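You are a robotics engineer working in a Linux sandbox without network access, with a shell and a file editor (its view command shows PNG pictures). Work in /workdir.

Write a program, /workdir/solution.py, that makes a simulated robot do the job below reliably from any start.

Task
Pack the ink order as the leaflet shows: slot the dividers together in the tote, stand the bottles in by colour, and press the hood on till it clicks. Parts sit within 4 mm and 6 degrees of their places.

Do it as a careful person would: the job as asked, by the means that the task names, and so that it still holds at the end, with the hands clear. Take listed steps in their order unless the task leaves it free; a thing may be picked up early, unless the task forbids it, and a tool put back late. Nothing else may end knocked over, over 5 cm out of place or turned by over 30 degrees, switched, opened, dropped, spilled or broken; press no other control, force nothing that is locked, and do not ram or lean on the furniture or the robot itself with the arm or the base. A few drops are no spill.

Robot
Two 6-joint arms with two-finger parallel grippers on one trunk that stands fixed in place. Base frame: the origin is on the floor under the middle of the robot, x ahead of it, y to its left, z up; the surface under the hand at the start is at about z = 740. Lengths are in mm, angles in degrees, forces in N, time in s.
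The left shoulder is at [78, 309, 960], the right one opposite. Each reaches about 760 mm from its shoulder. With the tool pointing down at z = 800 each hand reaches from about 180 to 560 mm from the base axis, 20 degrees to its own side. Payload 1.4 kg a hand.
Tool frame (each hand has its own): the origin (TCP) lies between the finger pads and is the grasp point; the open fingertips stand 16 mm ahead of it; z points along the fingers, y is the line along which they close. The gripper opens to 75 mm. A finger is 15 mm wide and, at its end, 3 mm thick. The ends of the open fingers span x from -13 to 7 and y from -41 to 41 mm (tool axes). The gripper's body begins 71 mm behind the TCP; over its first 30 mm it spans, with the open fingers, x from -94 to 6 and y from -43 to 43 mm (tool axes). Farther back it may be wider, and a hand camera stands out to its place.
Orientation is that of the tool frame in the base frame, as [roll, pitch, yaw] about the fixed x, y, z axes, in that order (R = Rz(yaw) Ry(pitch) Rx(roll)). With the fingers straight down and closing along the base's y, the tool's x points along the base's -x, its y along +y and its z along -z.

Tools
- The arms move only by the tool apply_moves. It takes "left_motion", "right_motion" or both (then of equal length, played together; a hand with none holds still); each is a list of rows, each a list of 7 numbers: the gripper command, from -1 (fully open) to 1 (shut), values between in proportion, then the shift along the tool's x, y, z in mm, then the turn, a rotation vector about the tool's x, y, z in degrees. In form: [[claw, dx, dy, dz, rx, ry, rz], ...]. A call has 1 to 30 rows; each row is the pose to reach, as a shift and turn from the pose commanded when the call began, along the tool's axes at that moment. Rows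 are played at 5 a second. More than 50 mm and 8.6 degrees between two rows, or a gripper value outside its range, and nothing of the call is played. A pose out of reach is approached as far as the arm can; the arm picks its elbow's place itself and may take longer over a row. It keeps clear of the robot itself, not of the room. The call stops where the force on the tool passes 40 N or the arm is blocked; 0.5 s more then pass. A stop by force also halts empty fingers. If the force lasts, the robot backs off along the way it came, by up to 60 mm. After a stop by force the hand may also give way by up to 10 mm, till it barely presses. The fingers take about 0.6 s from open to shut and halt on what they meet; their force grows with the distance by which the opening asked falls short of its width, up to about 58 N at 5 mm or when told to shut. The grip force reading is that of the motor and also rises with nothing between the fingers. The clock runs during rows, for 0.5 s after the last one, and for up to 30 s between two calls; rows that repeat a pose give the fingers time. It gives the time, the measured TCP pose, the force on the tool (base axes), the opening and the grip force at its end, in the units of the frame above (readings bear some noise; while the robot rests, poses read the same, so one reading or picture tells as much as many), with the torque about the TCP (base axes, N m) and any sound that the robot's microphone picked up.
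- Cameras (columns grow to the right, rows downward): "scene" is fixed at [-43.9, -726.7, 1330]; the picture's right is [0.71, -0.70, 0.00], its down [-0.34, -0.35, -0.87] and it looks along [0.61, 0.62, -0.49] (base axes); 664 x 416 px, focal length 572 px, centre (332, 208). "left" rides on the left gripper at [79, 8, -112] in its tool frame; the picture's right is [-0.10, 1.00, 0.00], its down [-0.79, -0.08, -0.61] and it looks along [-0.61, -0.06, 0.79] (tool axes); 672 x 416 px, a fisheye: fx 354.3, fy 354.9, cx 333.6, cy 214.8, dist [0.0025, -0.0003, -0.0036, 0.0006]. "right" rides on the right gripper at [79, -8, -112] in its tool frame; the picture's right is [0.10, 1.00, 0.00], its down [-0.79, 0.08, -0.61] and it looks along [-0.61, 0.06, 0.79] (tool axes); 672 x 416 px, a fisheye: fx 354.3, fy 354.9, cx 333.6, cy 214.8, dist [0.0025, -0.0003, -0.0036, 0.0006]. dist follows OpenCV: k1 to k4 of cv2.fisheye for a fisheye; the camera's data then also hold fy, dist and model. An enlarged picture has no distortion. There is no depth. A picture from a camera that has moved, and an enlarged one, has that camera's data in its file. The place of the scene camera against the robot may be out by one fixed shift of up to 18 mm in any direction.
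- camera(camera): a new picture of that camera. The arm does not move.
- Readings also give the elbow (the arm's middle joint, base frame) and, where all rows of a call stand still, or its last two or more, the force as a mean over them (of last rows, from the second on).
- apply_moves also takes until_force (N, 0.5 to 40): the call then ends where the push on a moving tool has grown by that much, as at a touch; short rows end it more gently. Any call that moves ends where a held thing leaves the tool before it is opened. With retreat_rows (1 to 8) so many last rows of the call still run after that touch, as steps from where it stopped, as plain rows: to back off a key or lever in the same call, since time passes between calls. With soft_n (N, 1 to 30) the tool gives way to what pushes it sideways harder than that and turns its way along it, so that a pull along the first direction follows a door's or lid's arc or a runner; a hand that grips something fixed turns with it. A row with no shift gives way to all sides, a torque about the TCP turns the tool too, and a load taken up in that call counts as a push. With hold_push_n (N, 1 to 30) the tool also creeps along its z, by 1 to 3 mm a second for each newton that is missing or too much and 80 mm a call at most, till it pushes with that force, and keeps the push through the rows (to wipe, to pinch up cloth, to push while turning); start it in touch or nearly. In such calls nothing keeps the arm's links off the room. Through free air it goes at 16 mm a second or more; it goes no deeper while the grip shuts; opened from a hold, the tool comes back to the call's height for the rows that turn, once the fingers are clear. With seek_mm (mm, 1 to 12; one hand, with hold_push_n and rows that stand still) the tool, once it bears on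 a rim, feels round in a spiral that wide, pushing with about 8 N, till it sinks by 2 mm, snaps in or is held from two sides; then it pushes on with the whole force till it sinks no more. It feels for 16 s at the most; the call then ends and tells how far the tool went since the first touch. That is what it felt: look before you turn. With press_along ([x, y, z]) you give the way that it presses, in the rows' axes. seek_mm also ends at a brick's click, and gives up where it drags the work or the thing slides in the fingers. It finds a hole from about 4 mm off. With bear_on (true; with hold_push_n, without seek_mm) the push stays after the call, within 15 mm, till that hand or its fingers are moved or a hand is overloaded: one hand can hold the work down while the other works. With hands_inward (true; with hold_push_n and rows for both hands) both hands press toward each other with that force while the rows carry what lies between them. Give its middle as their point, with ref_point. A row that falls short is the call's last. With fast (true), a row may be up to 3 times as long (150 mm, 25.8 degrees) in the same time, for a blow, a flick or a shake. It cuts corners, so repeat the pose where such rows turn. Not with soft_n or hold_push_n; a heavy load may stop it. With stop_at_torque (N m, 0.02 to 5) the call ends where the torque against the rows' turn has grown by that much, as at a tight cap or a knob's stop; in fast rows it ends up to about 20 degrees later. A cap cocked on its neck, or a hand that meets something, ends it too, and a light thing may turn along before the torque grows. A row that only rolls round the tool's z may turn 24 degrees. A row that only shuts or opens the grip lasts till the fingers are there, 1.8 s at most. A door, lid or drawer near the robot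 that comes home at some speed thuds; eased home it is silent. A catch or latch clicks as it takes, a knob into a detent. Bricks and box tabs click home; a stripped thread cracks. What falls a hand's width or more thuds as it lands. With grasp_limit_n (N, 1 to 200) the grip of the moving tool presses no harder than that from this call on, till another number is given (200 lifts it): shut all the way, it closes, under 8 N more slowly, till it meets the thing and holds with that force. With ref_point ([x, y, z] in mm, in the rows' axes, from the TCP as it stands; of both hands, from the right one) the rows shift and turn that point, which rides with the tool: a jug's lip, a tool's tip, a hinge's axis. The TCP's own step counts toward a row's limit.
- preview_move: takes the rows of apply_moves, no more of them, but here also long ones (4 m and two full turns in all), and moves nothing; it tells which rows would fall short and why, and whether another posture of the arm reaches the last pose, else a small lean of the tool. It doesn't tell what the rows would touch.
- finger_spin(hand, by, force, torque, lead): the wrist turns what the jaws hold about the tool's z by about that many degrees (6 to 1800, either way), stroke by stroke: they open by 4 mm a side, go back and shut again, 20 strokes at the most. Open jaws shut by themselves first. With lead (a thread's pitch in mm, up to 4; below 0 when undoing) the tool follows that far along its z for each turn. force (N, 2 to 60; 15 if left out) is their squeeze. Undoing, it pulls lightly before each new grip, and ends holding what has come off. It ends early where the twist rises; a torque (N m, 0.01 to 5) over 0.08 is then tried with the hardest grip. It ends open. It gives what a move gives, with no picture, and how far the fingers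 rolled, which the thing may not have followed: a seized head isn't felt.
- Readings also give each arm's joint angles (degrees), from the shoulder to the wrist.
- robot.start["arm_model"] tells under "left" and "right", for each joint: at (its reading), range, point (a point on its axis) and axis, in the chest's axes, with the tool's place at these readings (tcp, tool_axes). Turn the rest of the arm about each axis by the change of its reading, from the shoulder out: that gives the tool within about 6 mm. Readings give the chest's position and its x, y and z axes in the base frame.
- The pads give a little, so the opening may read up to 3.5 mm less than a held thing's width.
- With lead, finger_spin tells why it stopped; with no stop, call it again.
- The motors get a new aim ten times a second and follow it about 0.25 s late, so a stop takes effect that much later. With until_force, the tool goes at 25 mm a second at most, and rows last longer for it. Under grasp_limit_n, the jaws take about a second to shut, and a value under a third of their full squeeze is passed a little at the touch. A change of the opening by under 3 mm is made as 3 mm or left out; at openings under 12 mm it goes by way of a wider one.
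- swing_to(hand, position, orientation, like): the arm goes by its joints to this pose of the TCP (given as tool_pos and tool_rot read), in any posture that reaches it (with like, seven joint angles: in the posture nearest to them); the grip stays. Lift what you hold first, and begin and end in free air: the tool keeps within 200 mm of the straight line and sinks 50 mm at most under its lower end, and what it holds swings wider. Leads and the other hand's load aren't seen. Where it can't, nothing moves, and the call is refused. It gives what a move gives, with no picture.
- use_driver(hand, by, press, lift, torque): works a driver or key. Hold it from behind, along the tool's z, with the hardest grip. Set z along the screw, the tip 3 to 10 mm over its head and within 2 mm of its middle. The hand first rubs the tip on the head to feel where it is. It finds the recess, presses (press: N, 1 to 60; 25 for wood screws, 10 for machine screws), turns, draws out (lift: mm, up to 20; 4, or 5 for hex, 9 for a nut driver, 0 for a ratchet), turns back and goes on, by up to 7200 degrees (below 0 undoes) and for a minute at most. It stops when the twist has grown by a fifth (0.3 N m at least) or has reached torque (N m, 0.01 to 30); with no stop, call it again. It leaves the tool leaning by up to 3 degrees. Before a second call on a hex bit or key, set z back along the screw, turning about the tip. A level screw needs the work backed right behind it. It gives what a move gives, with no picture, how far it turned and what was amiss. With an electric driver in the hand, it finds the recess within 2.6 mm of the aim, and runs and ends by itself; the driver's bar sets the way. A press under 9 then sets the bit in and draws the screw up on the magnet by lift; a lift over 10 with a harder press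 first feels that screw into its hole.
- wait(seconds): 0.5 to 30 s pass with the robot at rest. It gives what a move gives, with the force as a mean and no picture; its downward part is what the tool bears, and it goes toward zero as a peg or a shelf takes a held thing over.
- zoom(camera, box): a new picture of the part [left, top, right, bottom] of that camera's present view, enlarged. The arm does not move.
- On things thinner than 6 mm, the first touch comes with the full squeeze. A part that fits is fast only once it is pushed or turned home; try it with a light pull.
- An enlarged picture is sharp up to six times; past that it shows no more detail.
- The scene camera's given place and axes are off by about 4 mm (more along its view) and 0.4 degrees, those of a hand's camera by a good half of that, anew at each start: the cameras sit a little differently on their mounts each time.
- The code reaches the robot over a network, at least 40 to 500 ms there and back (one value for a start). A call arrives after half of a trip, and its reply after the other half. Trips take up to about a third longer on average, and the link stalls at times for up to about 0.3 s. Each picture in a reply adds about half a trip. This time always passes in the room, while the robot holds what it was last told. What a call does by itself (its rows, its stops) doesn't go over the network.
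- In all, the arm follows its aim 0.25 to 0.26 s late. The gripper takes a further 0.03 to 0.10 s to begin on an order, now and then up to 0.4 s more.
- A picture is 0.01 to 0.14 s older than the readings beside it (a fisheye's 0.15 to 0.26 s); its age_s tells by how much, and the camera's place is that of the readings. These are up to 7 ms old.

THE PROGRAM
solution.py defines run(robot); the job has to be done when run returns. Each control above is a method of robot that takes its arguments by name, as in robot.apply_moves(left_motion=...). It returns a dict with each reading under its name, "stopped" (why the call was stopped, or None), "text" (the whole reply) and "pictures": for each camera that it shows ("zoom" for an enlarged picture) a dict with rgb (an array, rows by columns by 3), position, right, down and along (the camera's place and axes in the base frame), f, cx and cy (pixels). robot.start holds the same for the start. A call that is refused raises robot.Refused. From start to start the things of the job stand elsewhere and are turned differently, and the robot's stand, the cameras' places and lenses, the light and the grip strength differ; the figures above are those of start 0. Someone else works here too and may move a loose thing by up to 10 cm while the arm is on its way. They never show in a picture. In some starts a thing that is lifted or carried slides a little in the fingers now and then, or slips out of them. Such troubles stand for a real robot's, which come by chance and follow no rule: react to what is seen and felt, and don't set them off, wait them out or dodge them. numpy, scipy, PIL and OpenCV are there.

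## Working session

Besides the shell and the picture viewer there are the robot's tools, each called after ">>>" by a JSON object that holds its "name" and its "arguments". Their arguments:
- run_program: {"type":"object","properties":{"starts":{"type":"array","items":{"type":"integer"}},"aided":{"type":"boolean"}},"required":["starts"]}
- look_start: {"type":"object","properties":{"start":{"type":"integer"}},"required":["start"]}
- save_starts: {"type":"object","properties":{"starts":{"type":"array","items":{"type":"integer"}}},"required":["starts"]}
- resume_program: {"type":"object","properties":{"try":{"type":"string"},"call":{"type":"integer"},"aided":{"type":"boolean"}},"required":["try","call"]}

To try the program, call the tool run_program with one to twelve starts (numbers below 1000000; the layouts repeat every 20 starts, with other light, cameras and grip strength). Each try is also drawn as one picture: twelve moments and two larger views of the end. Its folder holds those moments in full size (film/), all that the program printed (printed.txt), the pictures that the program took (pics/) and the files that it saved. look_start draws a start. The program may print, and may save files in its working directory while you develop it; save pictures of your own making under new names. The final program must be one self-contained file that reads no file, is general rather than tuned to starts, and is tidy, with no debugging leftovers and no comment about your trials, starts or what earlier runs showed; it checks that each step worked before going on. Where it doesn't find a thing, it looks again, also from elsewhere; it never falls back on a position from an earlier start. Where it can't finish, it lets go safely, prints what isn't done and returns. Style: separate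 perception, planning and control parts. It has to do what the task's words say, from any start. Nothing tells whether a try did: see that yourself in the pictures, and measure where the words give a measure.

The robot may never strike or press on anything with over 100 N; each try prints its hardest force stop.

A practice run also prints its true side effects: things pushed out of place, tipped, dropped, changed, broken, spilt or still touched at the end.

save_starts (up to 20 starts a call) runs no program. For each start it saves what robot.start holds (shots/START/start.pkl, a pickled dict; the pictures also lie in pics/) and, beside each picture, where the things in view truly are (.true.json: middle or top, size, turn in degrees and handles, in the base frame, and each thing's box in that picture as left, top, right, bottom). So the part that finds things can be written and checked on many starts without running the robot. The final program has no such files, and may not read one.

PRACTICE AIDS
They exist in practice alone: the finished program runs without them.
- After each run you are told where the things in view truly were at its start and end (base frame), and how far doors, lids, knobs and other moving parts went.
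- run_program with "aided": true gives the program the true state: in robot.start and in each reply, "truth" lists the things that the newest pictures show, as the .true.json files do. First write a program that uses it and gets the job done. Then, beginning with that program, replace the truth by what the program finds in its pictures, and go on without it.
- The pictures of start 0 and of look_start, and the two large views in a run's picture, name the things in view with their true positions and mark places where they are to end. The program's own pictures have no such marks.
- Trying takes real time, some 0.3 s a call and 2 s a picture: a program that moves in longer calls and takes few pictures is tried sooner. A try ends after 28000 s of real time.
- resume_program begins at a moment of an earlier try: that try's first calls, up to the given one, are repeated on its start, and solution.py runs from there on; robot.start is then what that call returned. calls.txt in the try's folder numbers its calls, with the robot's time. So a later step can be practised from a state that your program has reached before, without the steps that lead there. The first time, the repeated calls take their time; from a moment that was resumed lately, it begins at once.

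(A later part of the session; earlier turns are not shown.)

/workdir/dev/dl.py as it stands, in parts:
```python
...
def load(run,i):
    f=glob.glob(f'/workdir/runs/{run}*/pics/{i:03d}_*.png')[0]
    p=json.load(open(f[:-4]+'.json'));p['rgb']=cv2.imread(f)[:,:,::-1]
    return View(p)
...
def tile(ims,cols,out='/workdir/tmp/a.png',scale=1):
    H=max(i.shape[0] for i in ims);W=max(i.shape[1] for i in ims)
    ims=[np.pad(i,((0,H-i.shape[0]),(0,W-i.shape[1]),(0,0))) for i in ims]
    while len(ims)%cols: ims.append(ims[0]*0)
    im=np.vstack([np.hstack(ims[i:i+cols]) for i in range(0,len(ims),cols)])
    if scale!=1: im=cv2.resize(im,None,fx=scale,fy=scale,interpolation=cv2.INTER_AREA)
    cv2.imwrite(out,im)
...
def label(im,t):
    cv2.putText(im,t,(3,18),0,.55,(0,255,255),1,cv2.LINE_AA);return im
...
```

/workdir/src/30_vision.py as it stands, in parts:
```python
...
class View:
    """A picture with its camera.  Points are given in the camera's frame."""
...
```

```bash
cd /workdir && cat dev/kin.py dev/exlib.py dev/ex4.py dev/show.py dev/crop.py; cat tmp/cal2.py tmp/cal3.py
```

```text
import numpy as np
from scipy.spatial.transform import Rotation as Rot
def T_(R=None,p=None):
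    T=np.eye(4)
    if R is not None: T[:3,:3]=R
    if p is not None: T[:3,3]=p
    return T
def rv(v): return Rot.from_rotvec(v,degrees=True).as_matrix()
def inv(T): return T_(T[:3,:3].T,-T[:3,:3].T@T[:3,3])
def tool_R(heading,tilt):
    return rv([0,0,heading])@rv([0,-tilt,0])@np.diag([-1.,1,-1])
class Kin:
    def __init__(s,start,side):
        m=start['arm_model'][side]; k=[0,1,3,4,5,6]
        s.at=np.array(m['at'])[k]; s.rng=np.array(m['range'])[k]
        s.pt=np.array(m['point'])[k]+np.array(start['chest position']); a=np.array(m['axis'])[k]; s.ax=a/np.linalg.norm(a,axis=1)[:,None]
        u,_,v=np.linalg.svd(np.array(m['tool_axes']).T)
        s.T0=T_(u@v,np.array(m['tcp'])+np.array(start['chest position']))
    def fk(s,q,jac=False):
        T=np.eye(4); P=[];A=[]
        for i in range(6):
            P.append(T[:3,:3]@s.pt[i]+T[:3,3]);A.append(T[:3,:3]@s.ax[i])
            R=rv(s.ax[i]*(q[i]-s.at[i])); T=T@T_(R,s.pt[i]-R@s.pt[i])
        T=T@s.T0
        if not jac: return T
        P=np.array(P);A=np.array(A)
        return T,np.vstack([np.cross(A,T[:3,3]-P).T*np.pi/180,A.T])
    def ik(s,G,q=None):
        q=np.array(s.at if q is None else q,float)
        W=np.array([1,1,1,4,4,4.])
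        for it in range(60):
            T,J=s.fk(q,True)
            e=np.r_[G[:3,3]-T[:3,3],Rot.from_matrix(G[:3,:3]@T[:3,:3].T).as_rotvec(degrees=True)]*W
            if np.linalg.norm(e)<0.05: break
            J=J*W[:,None]
            d=np.linalg.solve(J.T@J+0.05*np.eye(6),J.T@e); d*=min(1,15/np.abs(d).max())
            q=np.clip(q+d,s.rng[:,0],s.rng[:,1])
        return q,np.linalg.norm(e)
import time, pickle, os
np.set_printoptions(precision=1,suppress=True,linewidth=170)
def pose_of(r,side):
    return T_(Rot.from_euler('xyz',r[side+'_tool_rot'],degrees=True).as_matrix(),r[side+'_tool_pos'])
def diff(A,B):
    return np.r_[B[:3,3]-A[:3,3],Rot.from_matrix(B[:3,:3]@A[:3,:3].T).as_rotvec(degrees=True)]
LOG=[]
class Arm:
    def __init__(s,robot,side):
        s.robot=robot;s.side=side;s.cmd=pose_of(robot.start,side);s.claw=-1
    def go(s,G,step=35,ang=7,hold=1,**kw):
        D=inv(s.cmd)@G; r=Rot.from_matrix(D[:3,:3]).as_rotvec(degrees=True)
        n=int(max(1,np.ceil(np.linalg.norm(D[:3,3])/step),np.ceil(np.linalg.norm(r)/ang)))
        rows=[[s.claw,*(D[:3,3]*min(i,n)/n),*(r*min(i,n)/n)] for i in range(1,n+1+hold)]
        t=time.time()
        rep=s.robot.apply_moves(**{s.side+'_motion':[[float(x) for x in r] for r in rows]},**kw)
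        s.cmd=G
        print(s.side,'goal',G[:3,3],'err',diff(G,pose_of(rep,s.side)),'F',rep[s.side+'_wrist_force'],rep['stopped'],'pics',list(rep['pictures']),'t',rep['t'],'real %.1f'%(time.time()-t))
        LOG.append((s.side,G,rep))
        return rep
    def cam(s):
        t=time.time();r=s.robot.camera(camera=s.side);LOG.append((s.side,s.cmd,r));return r
    def zoom(s,box):
        t=time.time();r=s.robot.zoom(camera=s.side,box=box);LOG.append((s.side,s.cmd,r));return r

def project(p,X):
    d=np.asarray(X,float)-p['position']; c=np.array([d@p['right'],d@p['down'],d@p['along']])
    if 'dist' in p:
        r=np.hypot(c[0],c[1]);th=np.arctan2(r,c[2]);k=p['dist']
        td=th*(1+k[0]*th**2+k[1]*th**4+k[2]*th**6+k[3]*th**8)
        return np.array([p['f']*td*c[0]/r+p['cx'],p['fy']*td*c[1]/r+p['cy']])
    return np.array([p['f']*c[0]/c[2]+p['cx'],p['f']*c[1]/c[2]+p['cy']])
def zoom_at(robot,cam,p,X,z):
    u=project(p,X);h,w=p['rgb'].shape[:2];hw,hh=w/z/2,h/z/2
    u=np.clip(u,[hw,hh],[w-hw,h-hh])
    r=robot.zoom(camera=cam,box=[int(u[0]-hw),int(u[1]-hh),int(u[0]+hw),int(u[1]+hh)]);LOG.append((cam,None,r));return r
def run(robot):
    L=Arm(robot,'left');R=Arm(robot,'right')
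    def look(A,h,t,p,box=[70,0,600,60]):
        A.go(T_(tool_R(h,t),p),hold=3); A.zoom(box)
    R.go(T_(tool_R(0,0),[300,-420,990]))
    look(L,15,20,[480,450,980])
    look(L,0,20,[480,260,980])
    look(L,-20,20,[470,100,980])
    L.zoom([130,150,540,416])
    look(L,-60,30,[490,40,930])
    look(L,-10,30,[490,40,930])
    L.go(T_(tool_R(0,10),[380,330,990]))
    look(R,0,25,[480,-330,1000])
    look(R,25,20,[470,-130,980])
    look(R,45,35,[510,-50,930])
    look(R,10,35,[510,-70,930])
    R.go(T_(tool_R(0,10),[380,-330,990]))
    pickle.dump([(s,G,{k:v for k,v in r.items() if k!='pictures'}) for s,G,r in LOG],open('log.pkl','wb'))
import sys,cv2,glob,numpy as np
# usage: show.py rundir cols idx...
d=sys.argv[1];cols=int(sys.argv[2])
fs=sorted(glob.glob(d+'/pics/*.png'))
if len(sys.argv)>3: fs=[f for i in sys.argv[3:] for f in fs if int(f.split('/')[-1].split('_')[0])==int(i)]
A=[cv2.imread(f) for f in fs];H=max(a.shape[0] for a in A)
ims=[]
for f,a in zip(fs,A):
    im=np.zeros((H,672,3),np.uint8);im[:a.shape[0],:a.shape[1]]=a;cv2.putText(im,f.split('/')[-1][:-4],(3,18),0,.6,(0,255,255),1);ims.append(im)
while len(ims)%cols: ims.append(ims[0]*0)
cv2.imwrite('tmp/a.png',np.vstack([np.hstack(ims[i:i+cols]) for i in range(0,len(ims),cols)]))
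import sys,cv2,glob,numpy as np
# crop.py out run idx x0 y0 w h scale [idx x0 y0 w h scale ...]  -> tiles with grid ticks
run=sys.argv[1];a=list(map(float,sys.argv[2:]));tiles=[]
for i in range(0,len(a),6):
    idx,x0,y0,w,h,s=[int(v) for v in a[i:i+6]]
    im=cv2.imread(glob.glob(f'{run}/pics/{idx:03d}_*.png')[0])[y0:y0+h,x0:x0+w].astype(np.float32)
    im=np.clip(255*(im/np.percentile(im,99.5))**0.8,0,255).astype(np.uint8)
    im=cv2.resize(im,None,fx=s,fy=s,interpolation=cv2.INTER_CUBIC)
    st=20 if s<5 else 10
    for x in range((x0//st+1)*st,x0+w,st):
        u=int((x-x0+.5)*s);cv2.line(im,(u,0),(u,8),(0,255,255));cv2.putText(im,str(x),(u-10,20),0,.35,(0,255,255))
    for y in range((y0//st+1)*st,y0+h,st):
        v=int((y-y0+.5)*s);cv2.line(im,(0,v),(8,v),(0,255,255));cv2.putText(im,str(y),(10,v+3),0,.35,(0,255,255))
    tiles.append(im)
H=max(t.shape[0] for t in tiles)
cv2.imwrite('tmp/a.png',np.hstack([np.pad(t,((0,H-t.shape[0]),(0,4),(0,0))) for t in tiles]))
import sys;sys.path.insert(0,'dev')
from dl import *
def divider(length,slots,up,h,t,sw,sd,cw,ch,T):
    S=[];xs=[-length/2,*slots,length/2]
    f=(lambda z:z) if up else (lambda z:h-z)
    def add(poly): S.append(Solid(apply(T,[(x,y,f(z)) for x,z in poly for y in(-t/2,t/2)]),CARD))
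    add([(x,z) for x in(xs[0],xs[-1]) for z in (0,h-sd)])
    for i in range(len(xs)-1):
        l=[(xs[i],h-sd),(xs[i],h)] if i==0 else [(xs[i]+sw,h-sd),(xs[i]+sw,h-ch),(xs[i]+cw,h)]
        r=[(xs[i+1],h-sd),(xs[i+1],h)] if i==len(xs)-2 else [(xs[i+1]-sw,h-sd),(xs[i+1]-sw,h-ch),(xs[i+1]-cw,h)]
        add(l+r)
    return S
def rack(h,t,sw,sd,cw,ch,pl,ps,ll,ls,bx,by,bz,rx,r0,r1,rz,pitch,ssd):
    S=[block((-bx,bx),(-by,by),(6-bz,6),WOOD)]
    for i in range(5):
        y=(i-2)*pitch
        S+=divider(ls,[-ps,ps],False,h,t,sw,ssd,cw,ch,pose([0,y,6])) if i<3 else divider(ll,[-pl,0,pl],True,h,t,sw,sd,cw,ch,pose([0,y,6]))
        S+=[block((-rx,rx),(y+s*r0,y+s*r1),(6,rz),WOOD) for s in(-1,1)]
    return Body(S)
P=dict(h=72,t=3,sw=2,sd=37,ssd=37,cw=5,ch=6,pl=50,ps=25,ll=197,ls=147,bx=58,by=92,bz=6,rx=55,r0=2,r1=12,rz=24,pitch=38)
R2=upright([527,237,740],-2);R9=upright([528,230,740],1)
G=[]
for run,ids,side,R,op in [('005',[9,10],'left',R2,75),('005',[22],'left',R2,75),('005',[32],'right',shifted(R2,[10,15,20]),75),('005',[42],'right',shifted(R2,[10,15,20]),75),('006',[20,19,21],'left',R9,38),('003',[4],None,shifted(R2,[10,-5,-8]),0),('006',[13],'left',R9,0)]:
    vs=[load(run,i) for i in ids];oth=[(hand_body(op,3),inverse(mount(side)))] if side else []
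    f=multi(vs[0],rack(**P),inverse(vs[0].camera)@R,[10,10,10,3,3,3],oth);print(ids,f.support,f.points,offset(R,vs[0].camera@f.frame));G.append([vs,f.frame,oth])
calibrate(rack,P,['pitch'],G,12)
B=rack(**P)
tile([draw(G[g][0][i],[(B,G[g][1]),*G[g][2]]) for g,i in [(0,0),(0,1),(2,0),(3,0),(4,0),(5,0)]],3)
import sys;sys.path.insert(0,'dev')
from dl import *
def mk(col):
    def bottle(r,l0,l1,zs,rn,zn,rc,h,rl):
        return RoundBody([(r,0,r,l0,col),(rl,l0,rl,l1,LABEL),(r,l1,r,zs,col),(r,zs,rn,zn,col),(rc,zn,rc,h,col)])
    return bottle
P=dict(r=21.5,l0=20,l1=50,zs=68,rn=12,zn=82,rc=12.5,h=102,rl=21.7)
LE=upright([529.2,-10.5,740.8]);LE[:3,:3]=turn([-.7,1.15,0]);TT=upright([531,-10,740])
for col,items in [(BLUE,[('006',3,None,[519,-178,740]),('006',2,None,[352,-117,740]),('005',51,None,[518,-206,732]),('005',13,'left',[335,-121,742]),('005',15,'left',[335,-121,742]),('005',41,'right',[517,-180,745]),('005',17,'left',[335,-121,742])])]:
    G=[]
    for run,i,side,p in items:
        v=load(run,i);oth=[(hand_body(75,3),inverse(mount(side)))] if side else []
        f=multi(v,mk(col)(**P),inverse(v.camera)@upright(p),[10,10,10,3,3,.01],oth);print(i,f.support,f.points,offset(upright(p),v.camera@f.frame));G.append([[v],f.frame,oth])
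    calibrate(mk(col),P,['h'],G,12)
    B=mk(col)(**P);ims=[]
    for g in G[:6]:
        im=draw(g[0][0],[(B,g[1]),*g[2]],s=3);u=(g[0][0].project(apply(g[1],[0,0,50]))*3).astype(int);u=np.maximum(u,[165,250]);ims.append(im[u[1]-250:u[1]+250,u[0]-165:u[0]+165])
    tile(ims,6,'tmp/b.png')
def hood(a,b,h,ha,hb,hh):
    return Body([block((-a,a),(-b,b),(0,h),CLEAR),block((-ha,ha),(-hb,hb),(h,h+hh),YELLOW)])
def handle(a,b,h,ha,hb,hh):
    return Body([block((-ha,ha),(-hb,hb),(h,h+hh),YELLOW)])
P=dict(a=105.5,b=80.5,h=66,ha=32,hb=8,hh=22)
G=[]
for run,ids,side,op in [('005',[3,4,5,2],'left',75),('006',[20,21,19],'left',38),('006',[13],'left',0),('006',[0],'left',75),('004',[2],'left',75),('006',[9],'left',75)]:
    vs=[load(run,i) for i in ids]
    if ids==[0]: vs=[View(pickle.load(open('shots/9/start.pkl','rb'))['pictures']['scene'])];side=None
    v=vs[0];oth=[(hand_body(op,3),inverse(mount(side)))] if side else []
    v2=vs[-1] if run=='005' else v
    yy,xx=np.nonzero(likeness(v2.rgb,YELLOW)>.5);d=v2.rays(np.c_[xx,yy])@v.camera[:3,:3].T;X=v.camera[:3,3]+d*((820-v.camera[2,3])/d[:,2:]);c=X.mean(0);e=np.linalg.eigh(np.cov(X[:,:2].T))[1][:,1]
    T=upright([c[0],c[1],740],np.degrees(np.arctan(e[1]/e[0])))
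    f=multi(v2,handle(**P),inverse(v.camera)@T,[10,10,10,3,3,4],oth,n=8)
    f=multi(v2,hood(**P),f.frame,[3,3,3,2,2,2],oth,n=12);print(ids,f.support,f.points,T[:3,3],offset(T,v.camera@f.frame));G.append([vs,f.frame,oth])
calibrate(hood,P,['a'],G,18)
B=hood(**P)
tile([draw(G[g][0][i],[(B,G[g][1]),*G[g][2]]) for g,i in [(0,0),(0,2),(1,0),(2,0),(3,0),(4,0)]],3)
a=cv2.imread('tmp/a.png')[:1100];b=cv2.imread('tmp/b.png');tile([a,b],1);cv2.imwrite('tmp/a.png',cv2.imread('tmp/a.png')[:1600])
```

View /workdir/start0/pics/000_scene.png

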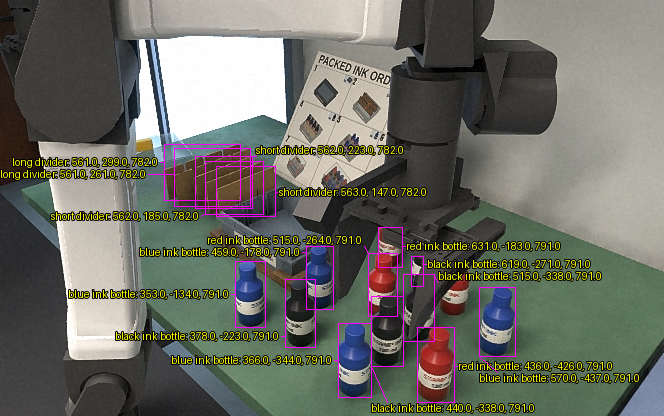

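```bash
cd /workdir && ls runs/007_start0/pics | grep png; python dev/show.py 007_start0 3 3 6 8 18 20 22
```

```text
000_left.png
000_right.png
000_scene.png
003_zoom.png
006_zoom.png
008_zoom.png
009_zoom.png
012_zoom.png
014_zoom.png
018_zoom.png
021_zoom.png
023_zoom.png
026_zoom.pngTraceback (most recent call last):
  File "/workdir/dev/show.py", line 6, in <module>
    A=[cv2.imread(f) for f in fs];H=max(a.shape[0] for a in A)
                                    ~~~^^^^^^^^^^^^^^^^^^^^^^^
ValueError: max() iterable argument is empty
```

```bash
cd /workdir && python dev/show.py runs/007_start0 3 3 6 8 18 21 23
```

```text
(no output)
```

View /workdir/tmp/a.png

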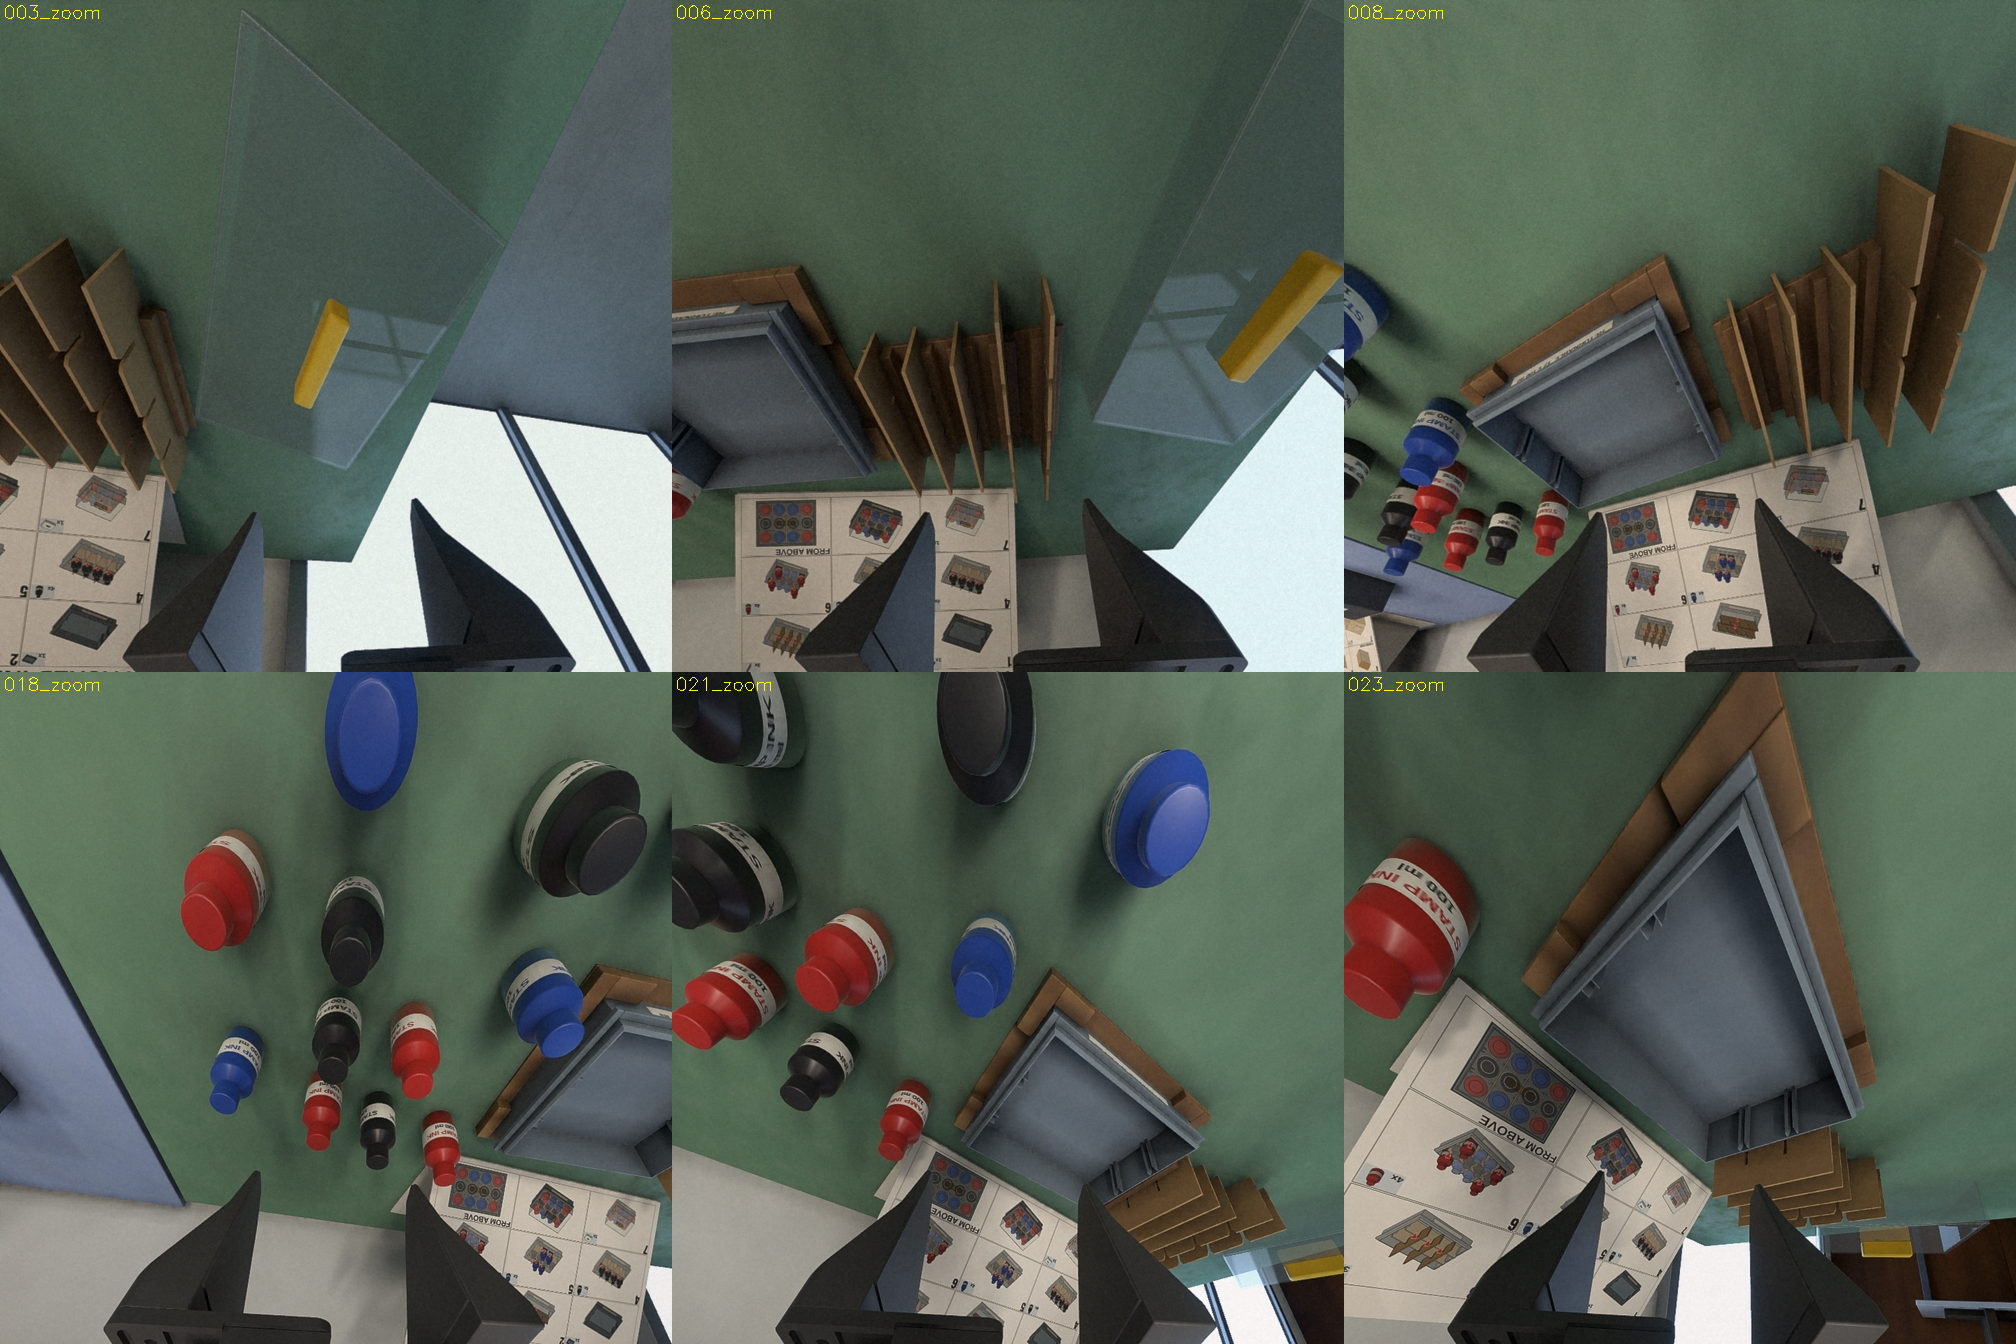

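```bash
cd /workdir && cat >> dev/dl.py <<'EOF'
def survey(s):
    """views and replies of the survey: list of (side, view, reply, commanded)"""
    d=glob.glob(f'/workdir/runs/00[78]_start{s}')[0]
    fs=sorted(glob.glob(d+'/pics/*_zoom.png'));log=pickle.load(open(d+'/log.pkl','rb'));out=[];last={}
    for side,G,r in log:
        if side+'_tool_pos' in r: last[side]=r
        else:
            f=fs.pop(0);p=json.load(open(f[:-4]+'.json'));p['rgb']=cv2.imread(f)[:,:,::-1]
            out.append((side,View(p),last[side],G))
    return out
def start_of(s): return pickle.load(open(f'/workdir/shots/{s}/start.pkl','rb'))
def bgr(v): return np.ascontiguousarray(v.rgb[:,:,::-1]).astype(np.uint8)
EOF
python - <<'EOF'
import sys;sys.path.insert(0,'dev')
from dl import *
ims=[]
for s in range(20):
    S=survey(s)
    ims.append(label(cv2.resize(bgr(S[2][1]),(380,380),interpolation=cv2.INTER_AREA),str(s)))
tile(ims,5)
st=start_of(0);print(st['arm_model']['left']); print(st['text'][:1500]); print(ls if 0 else '')
import os;print(os.listdir('shots/0'),os.listdir('shots/0/pics'))
print(open(glob.glob('shots/0/pics/*scene.true.json')[0]).read()[:700])
EOF
```

```text
{'at': [-27.9, 5.51, 0.0, 92.62, 81.45, 90.66, -27.62], 'range': [[-148.0, 173.0], [-88.0, 118.0], [0.0, 0.0], [2.0, 175.0], [-88.0, 88.0], [2.0, 178.0], [-118.0, 118.0]], 'point': [[60.0, 300.0, -40.9], [77.7, 309.3, 0.0], [77.7, 309.3, 0.0], [100.1, 321.2, 262.8], [321.9, 438.7, 287.5], [357.3, 457.4, 213.8], [322.4, 439.4, 178.2]], 'axis': [[0.0, 0.0, -1.0], [-0.468, 0.8838, 0.0], [0.0, 0.0, 0.0], [-0.468, 0.8838, 0.0], [-0.468, 0.8838, 0.0], [0.8837, 0.4679, 0.0073], [-0.0011, -0.0136, 0.9999]], 'slides': [False, False, False, False, False, False, False], 'tcp': [278.6, 441.0, 47.2], 'tool_axes': [[-1.0, -0.005, -0.0011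], [-0.005, 0.9999, 0.0136], [0.0011, 0.0136, -0.9999]]}
t: 0.0
left_tool_pos: [278.7, 440.9, 1007.3]
left_tool_rot: [179.2, 0.1, -179.7]
left_wrist_force: [0.0, 0.9, 0.2]
left_moment: [0.02, -0.01, -0.01]
left_grip_width: 75.0
left_grasp_force: 0.0
left_joint angles: [-27.9, 5.5, 0.0, 92.6, 81.4, 90.7, -27.6]
left_elbow: [100.0, 320.9, 1223.1]
right_tool_pos: [246.8, -483.6, 1029.9]
right_tool_rot: [-179.2, 0.2, 179.8]
right_wrist_force: [-0.2, -0.2, 0.3]
right_moment: [-0.02, 0.03, 0.01]
right_grip_width: 75.0
right_grasp_force: 0.0
right_joint angles: [-38.2, 5.3, 0.0, 87.6, 86.4, 90.5, -38.1]
right_elbow: [94.9, -327.8, 1223.1]
chest position: [-0.1, -0.1, 959.9]
chest axes: [[1.0, 0.0, 0.0], [0.0, 1.0, 0.0], [0.0, 0.0, 1.0]]

['start.pkl', 'pics'] ['000_scene.png', '000_left.json', '000_left.png', '000_scene.json', '000_scene.true.json', '000_right.true.json', '000_right.png', '000_left.true.json', '000_right.json']
{"time_s": 0.0, "things": [{"name": "short divider", "centre": [563.0, 147.0, 782.0], "size": [147.0, 3.0, 72.0], "yaw": 1.0, "tilt": 0, "foot_top_z": [746.0, 818.0], "box": [216, 166, 275, 216]}, {"name": "short divider", "centre": [562.0, 185.0, 782.0], "size": [147.0, 3.0, 72.0], "yaw": 1.0, "tilt": 0, "foot_top_z": [746.0, 818.0], "box": [205, 161, 263, 214]}, {"name": "short divider", "centre": [562.0, 223.0, 782.0], "size": [147.0, 3.0, 72.0], "yaw": 1.0, "tilt": 0, "foot_top_z": [746.0, 818.0], "box": [195, 156, 252, 208]}, {"name": "long divider", "centre": [561.0, 261.0, 782.0], "size": [197.0, 3.0, 72.0], "yaw": 1.0, "tilt": 0, "foot_top_z": [746.0, 818.0], "box": [174, 148, 250, 2
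```

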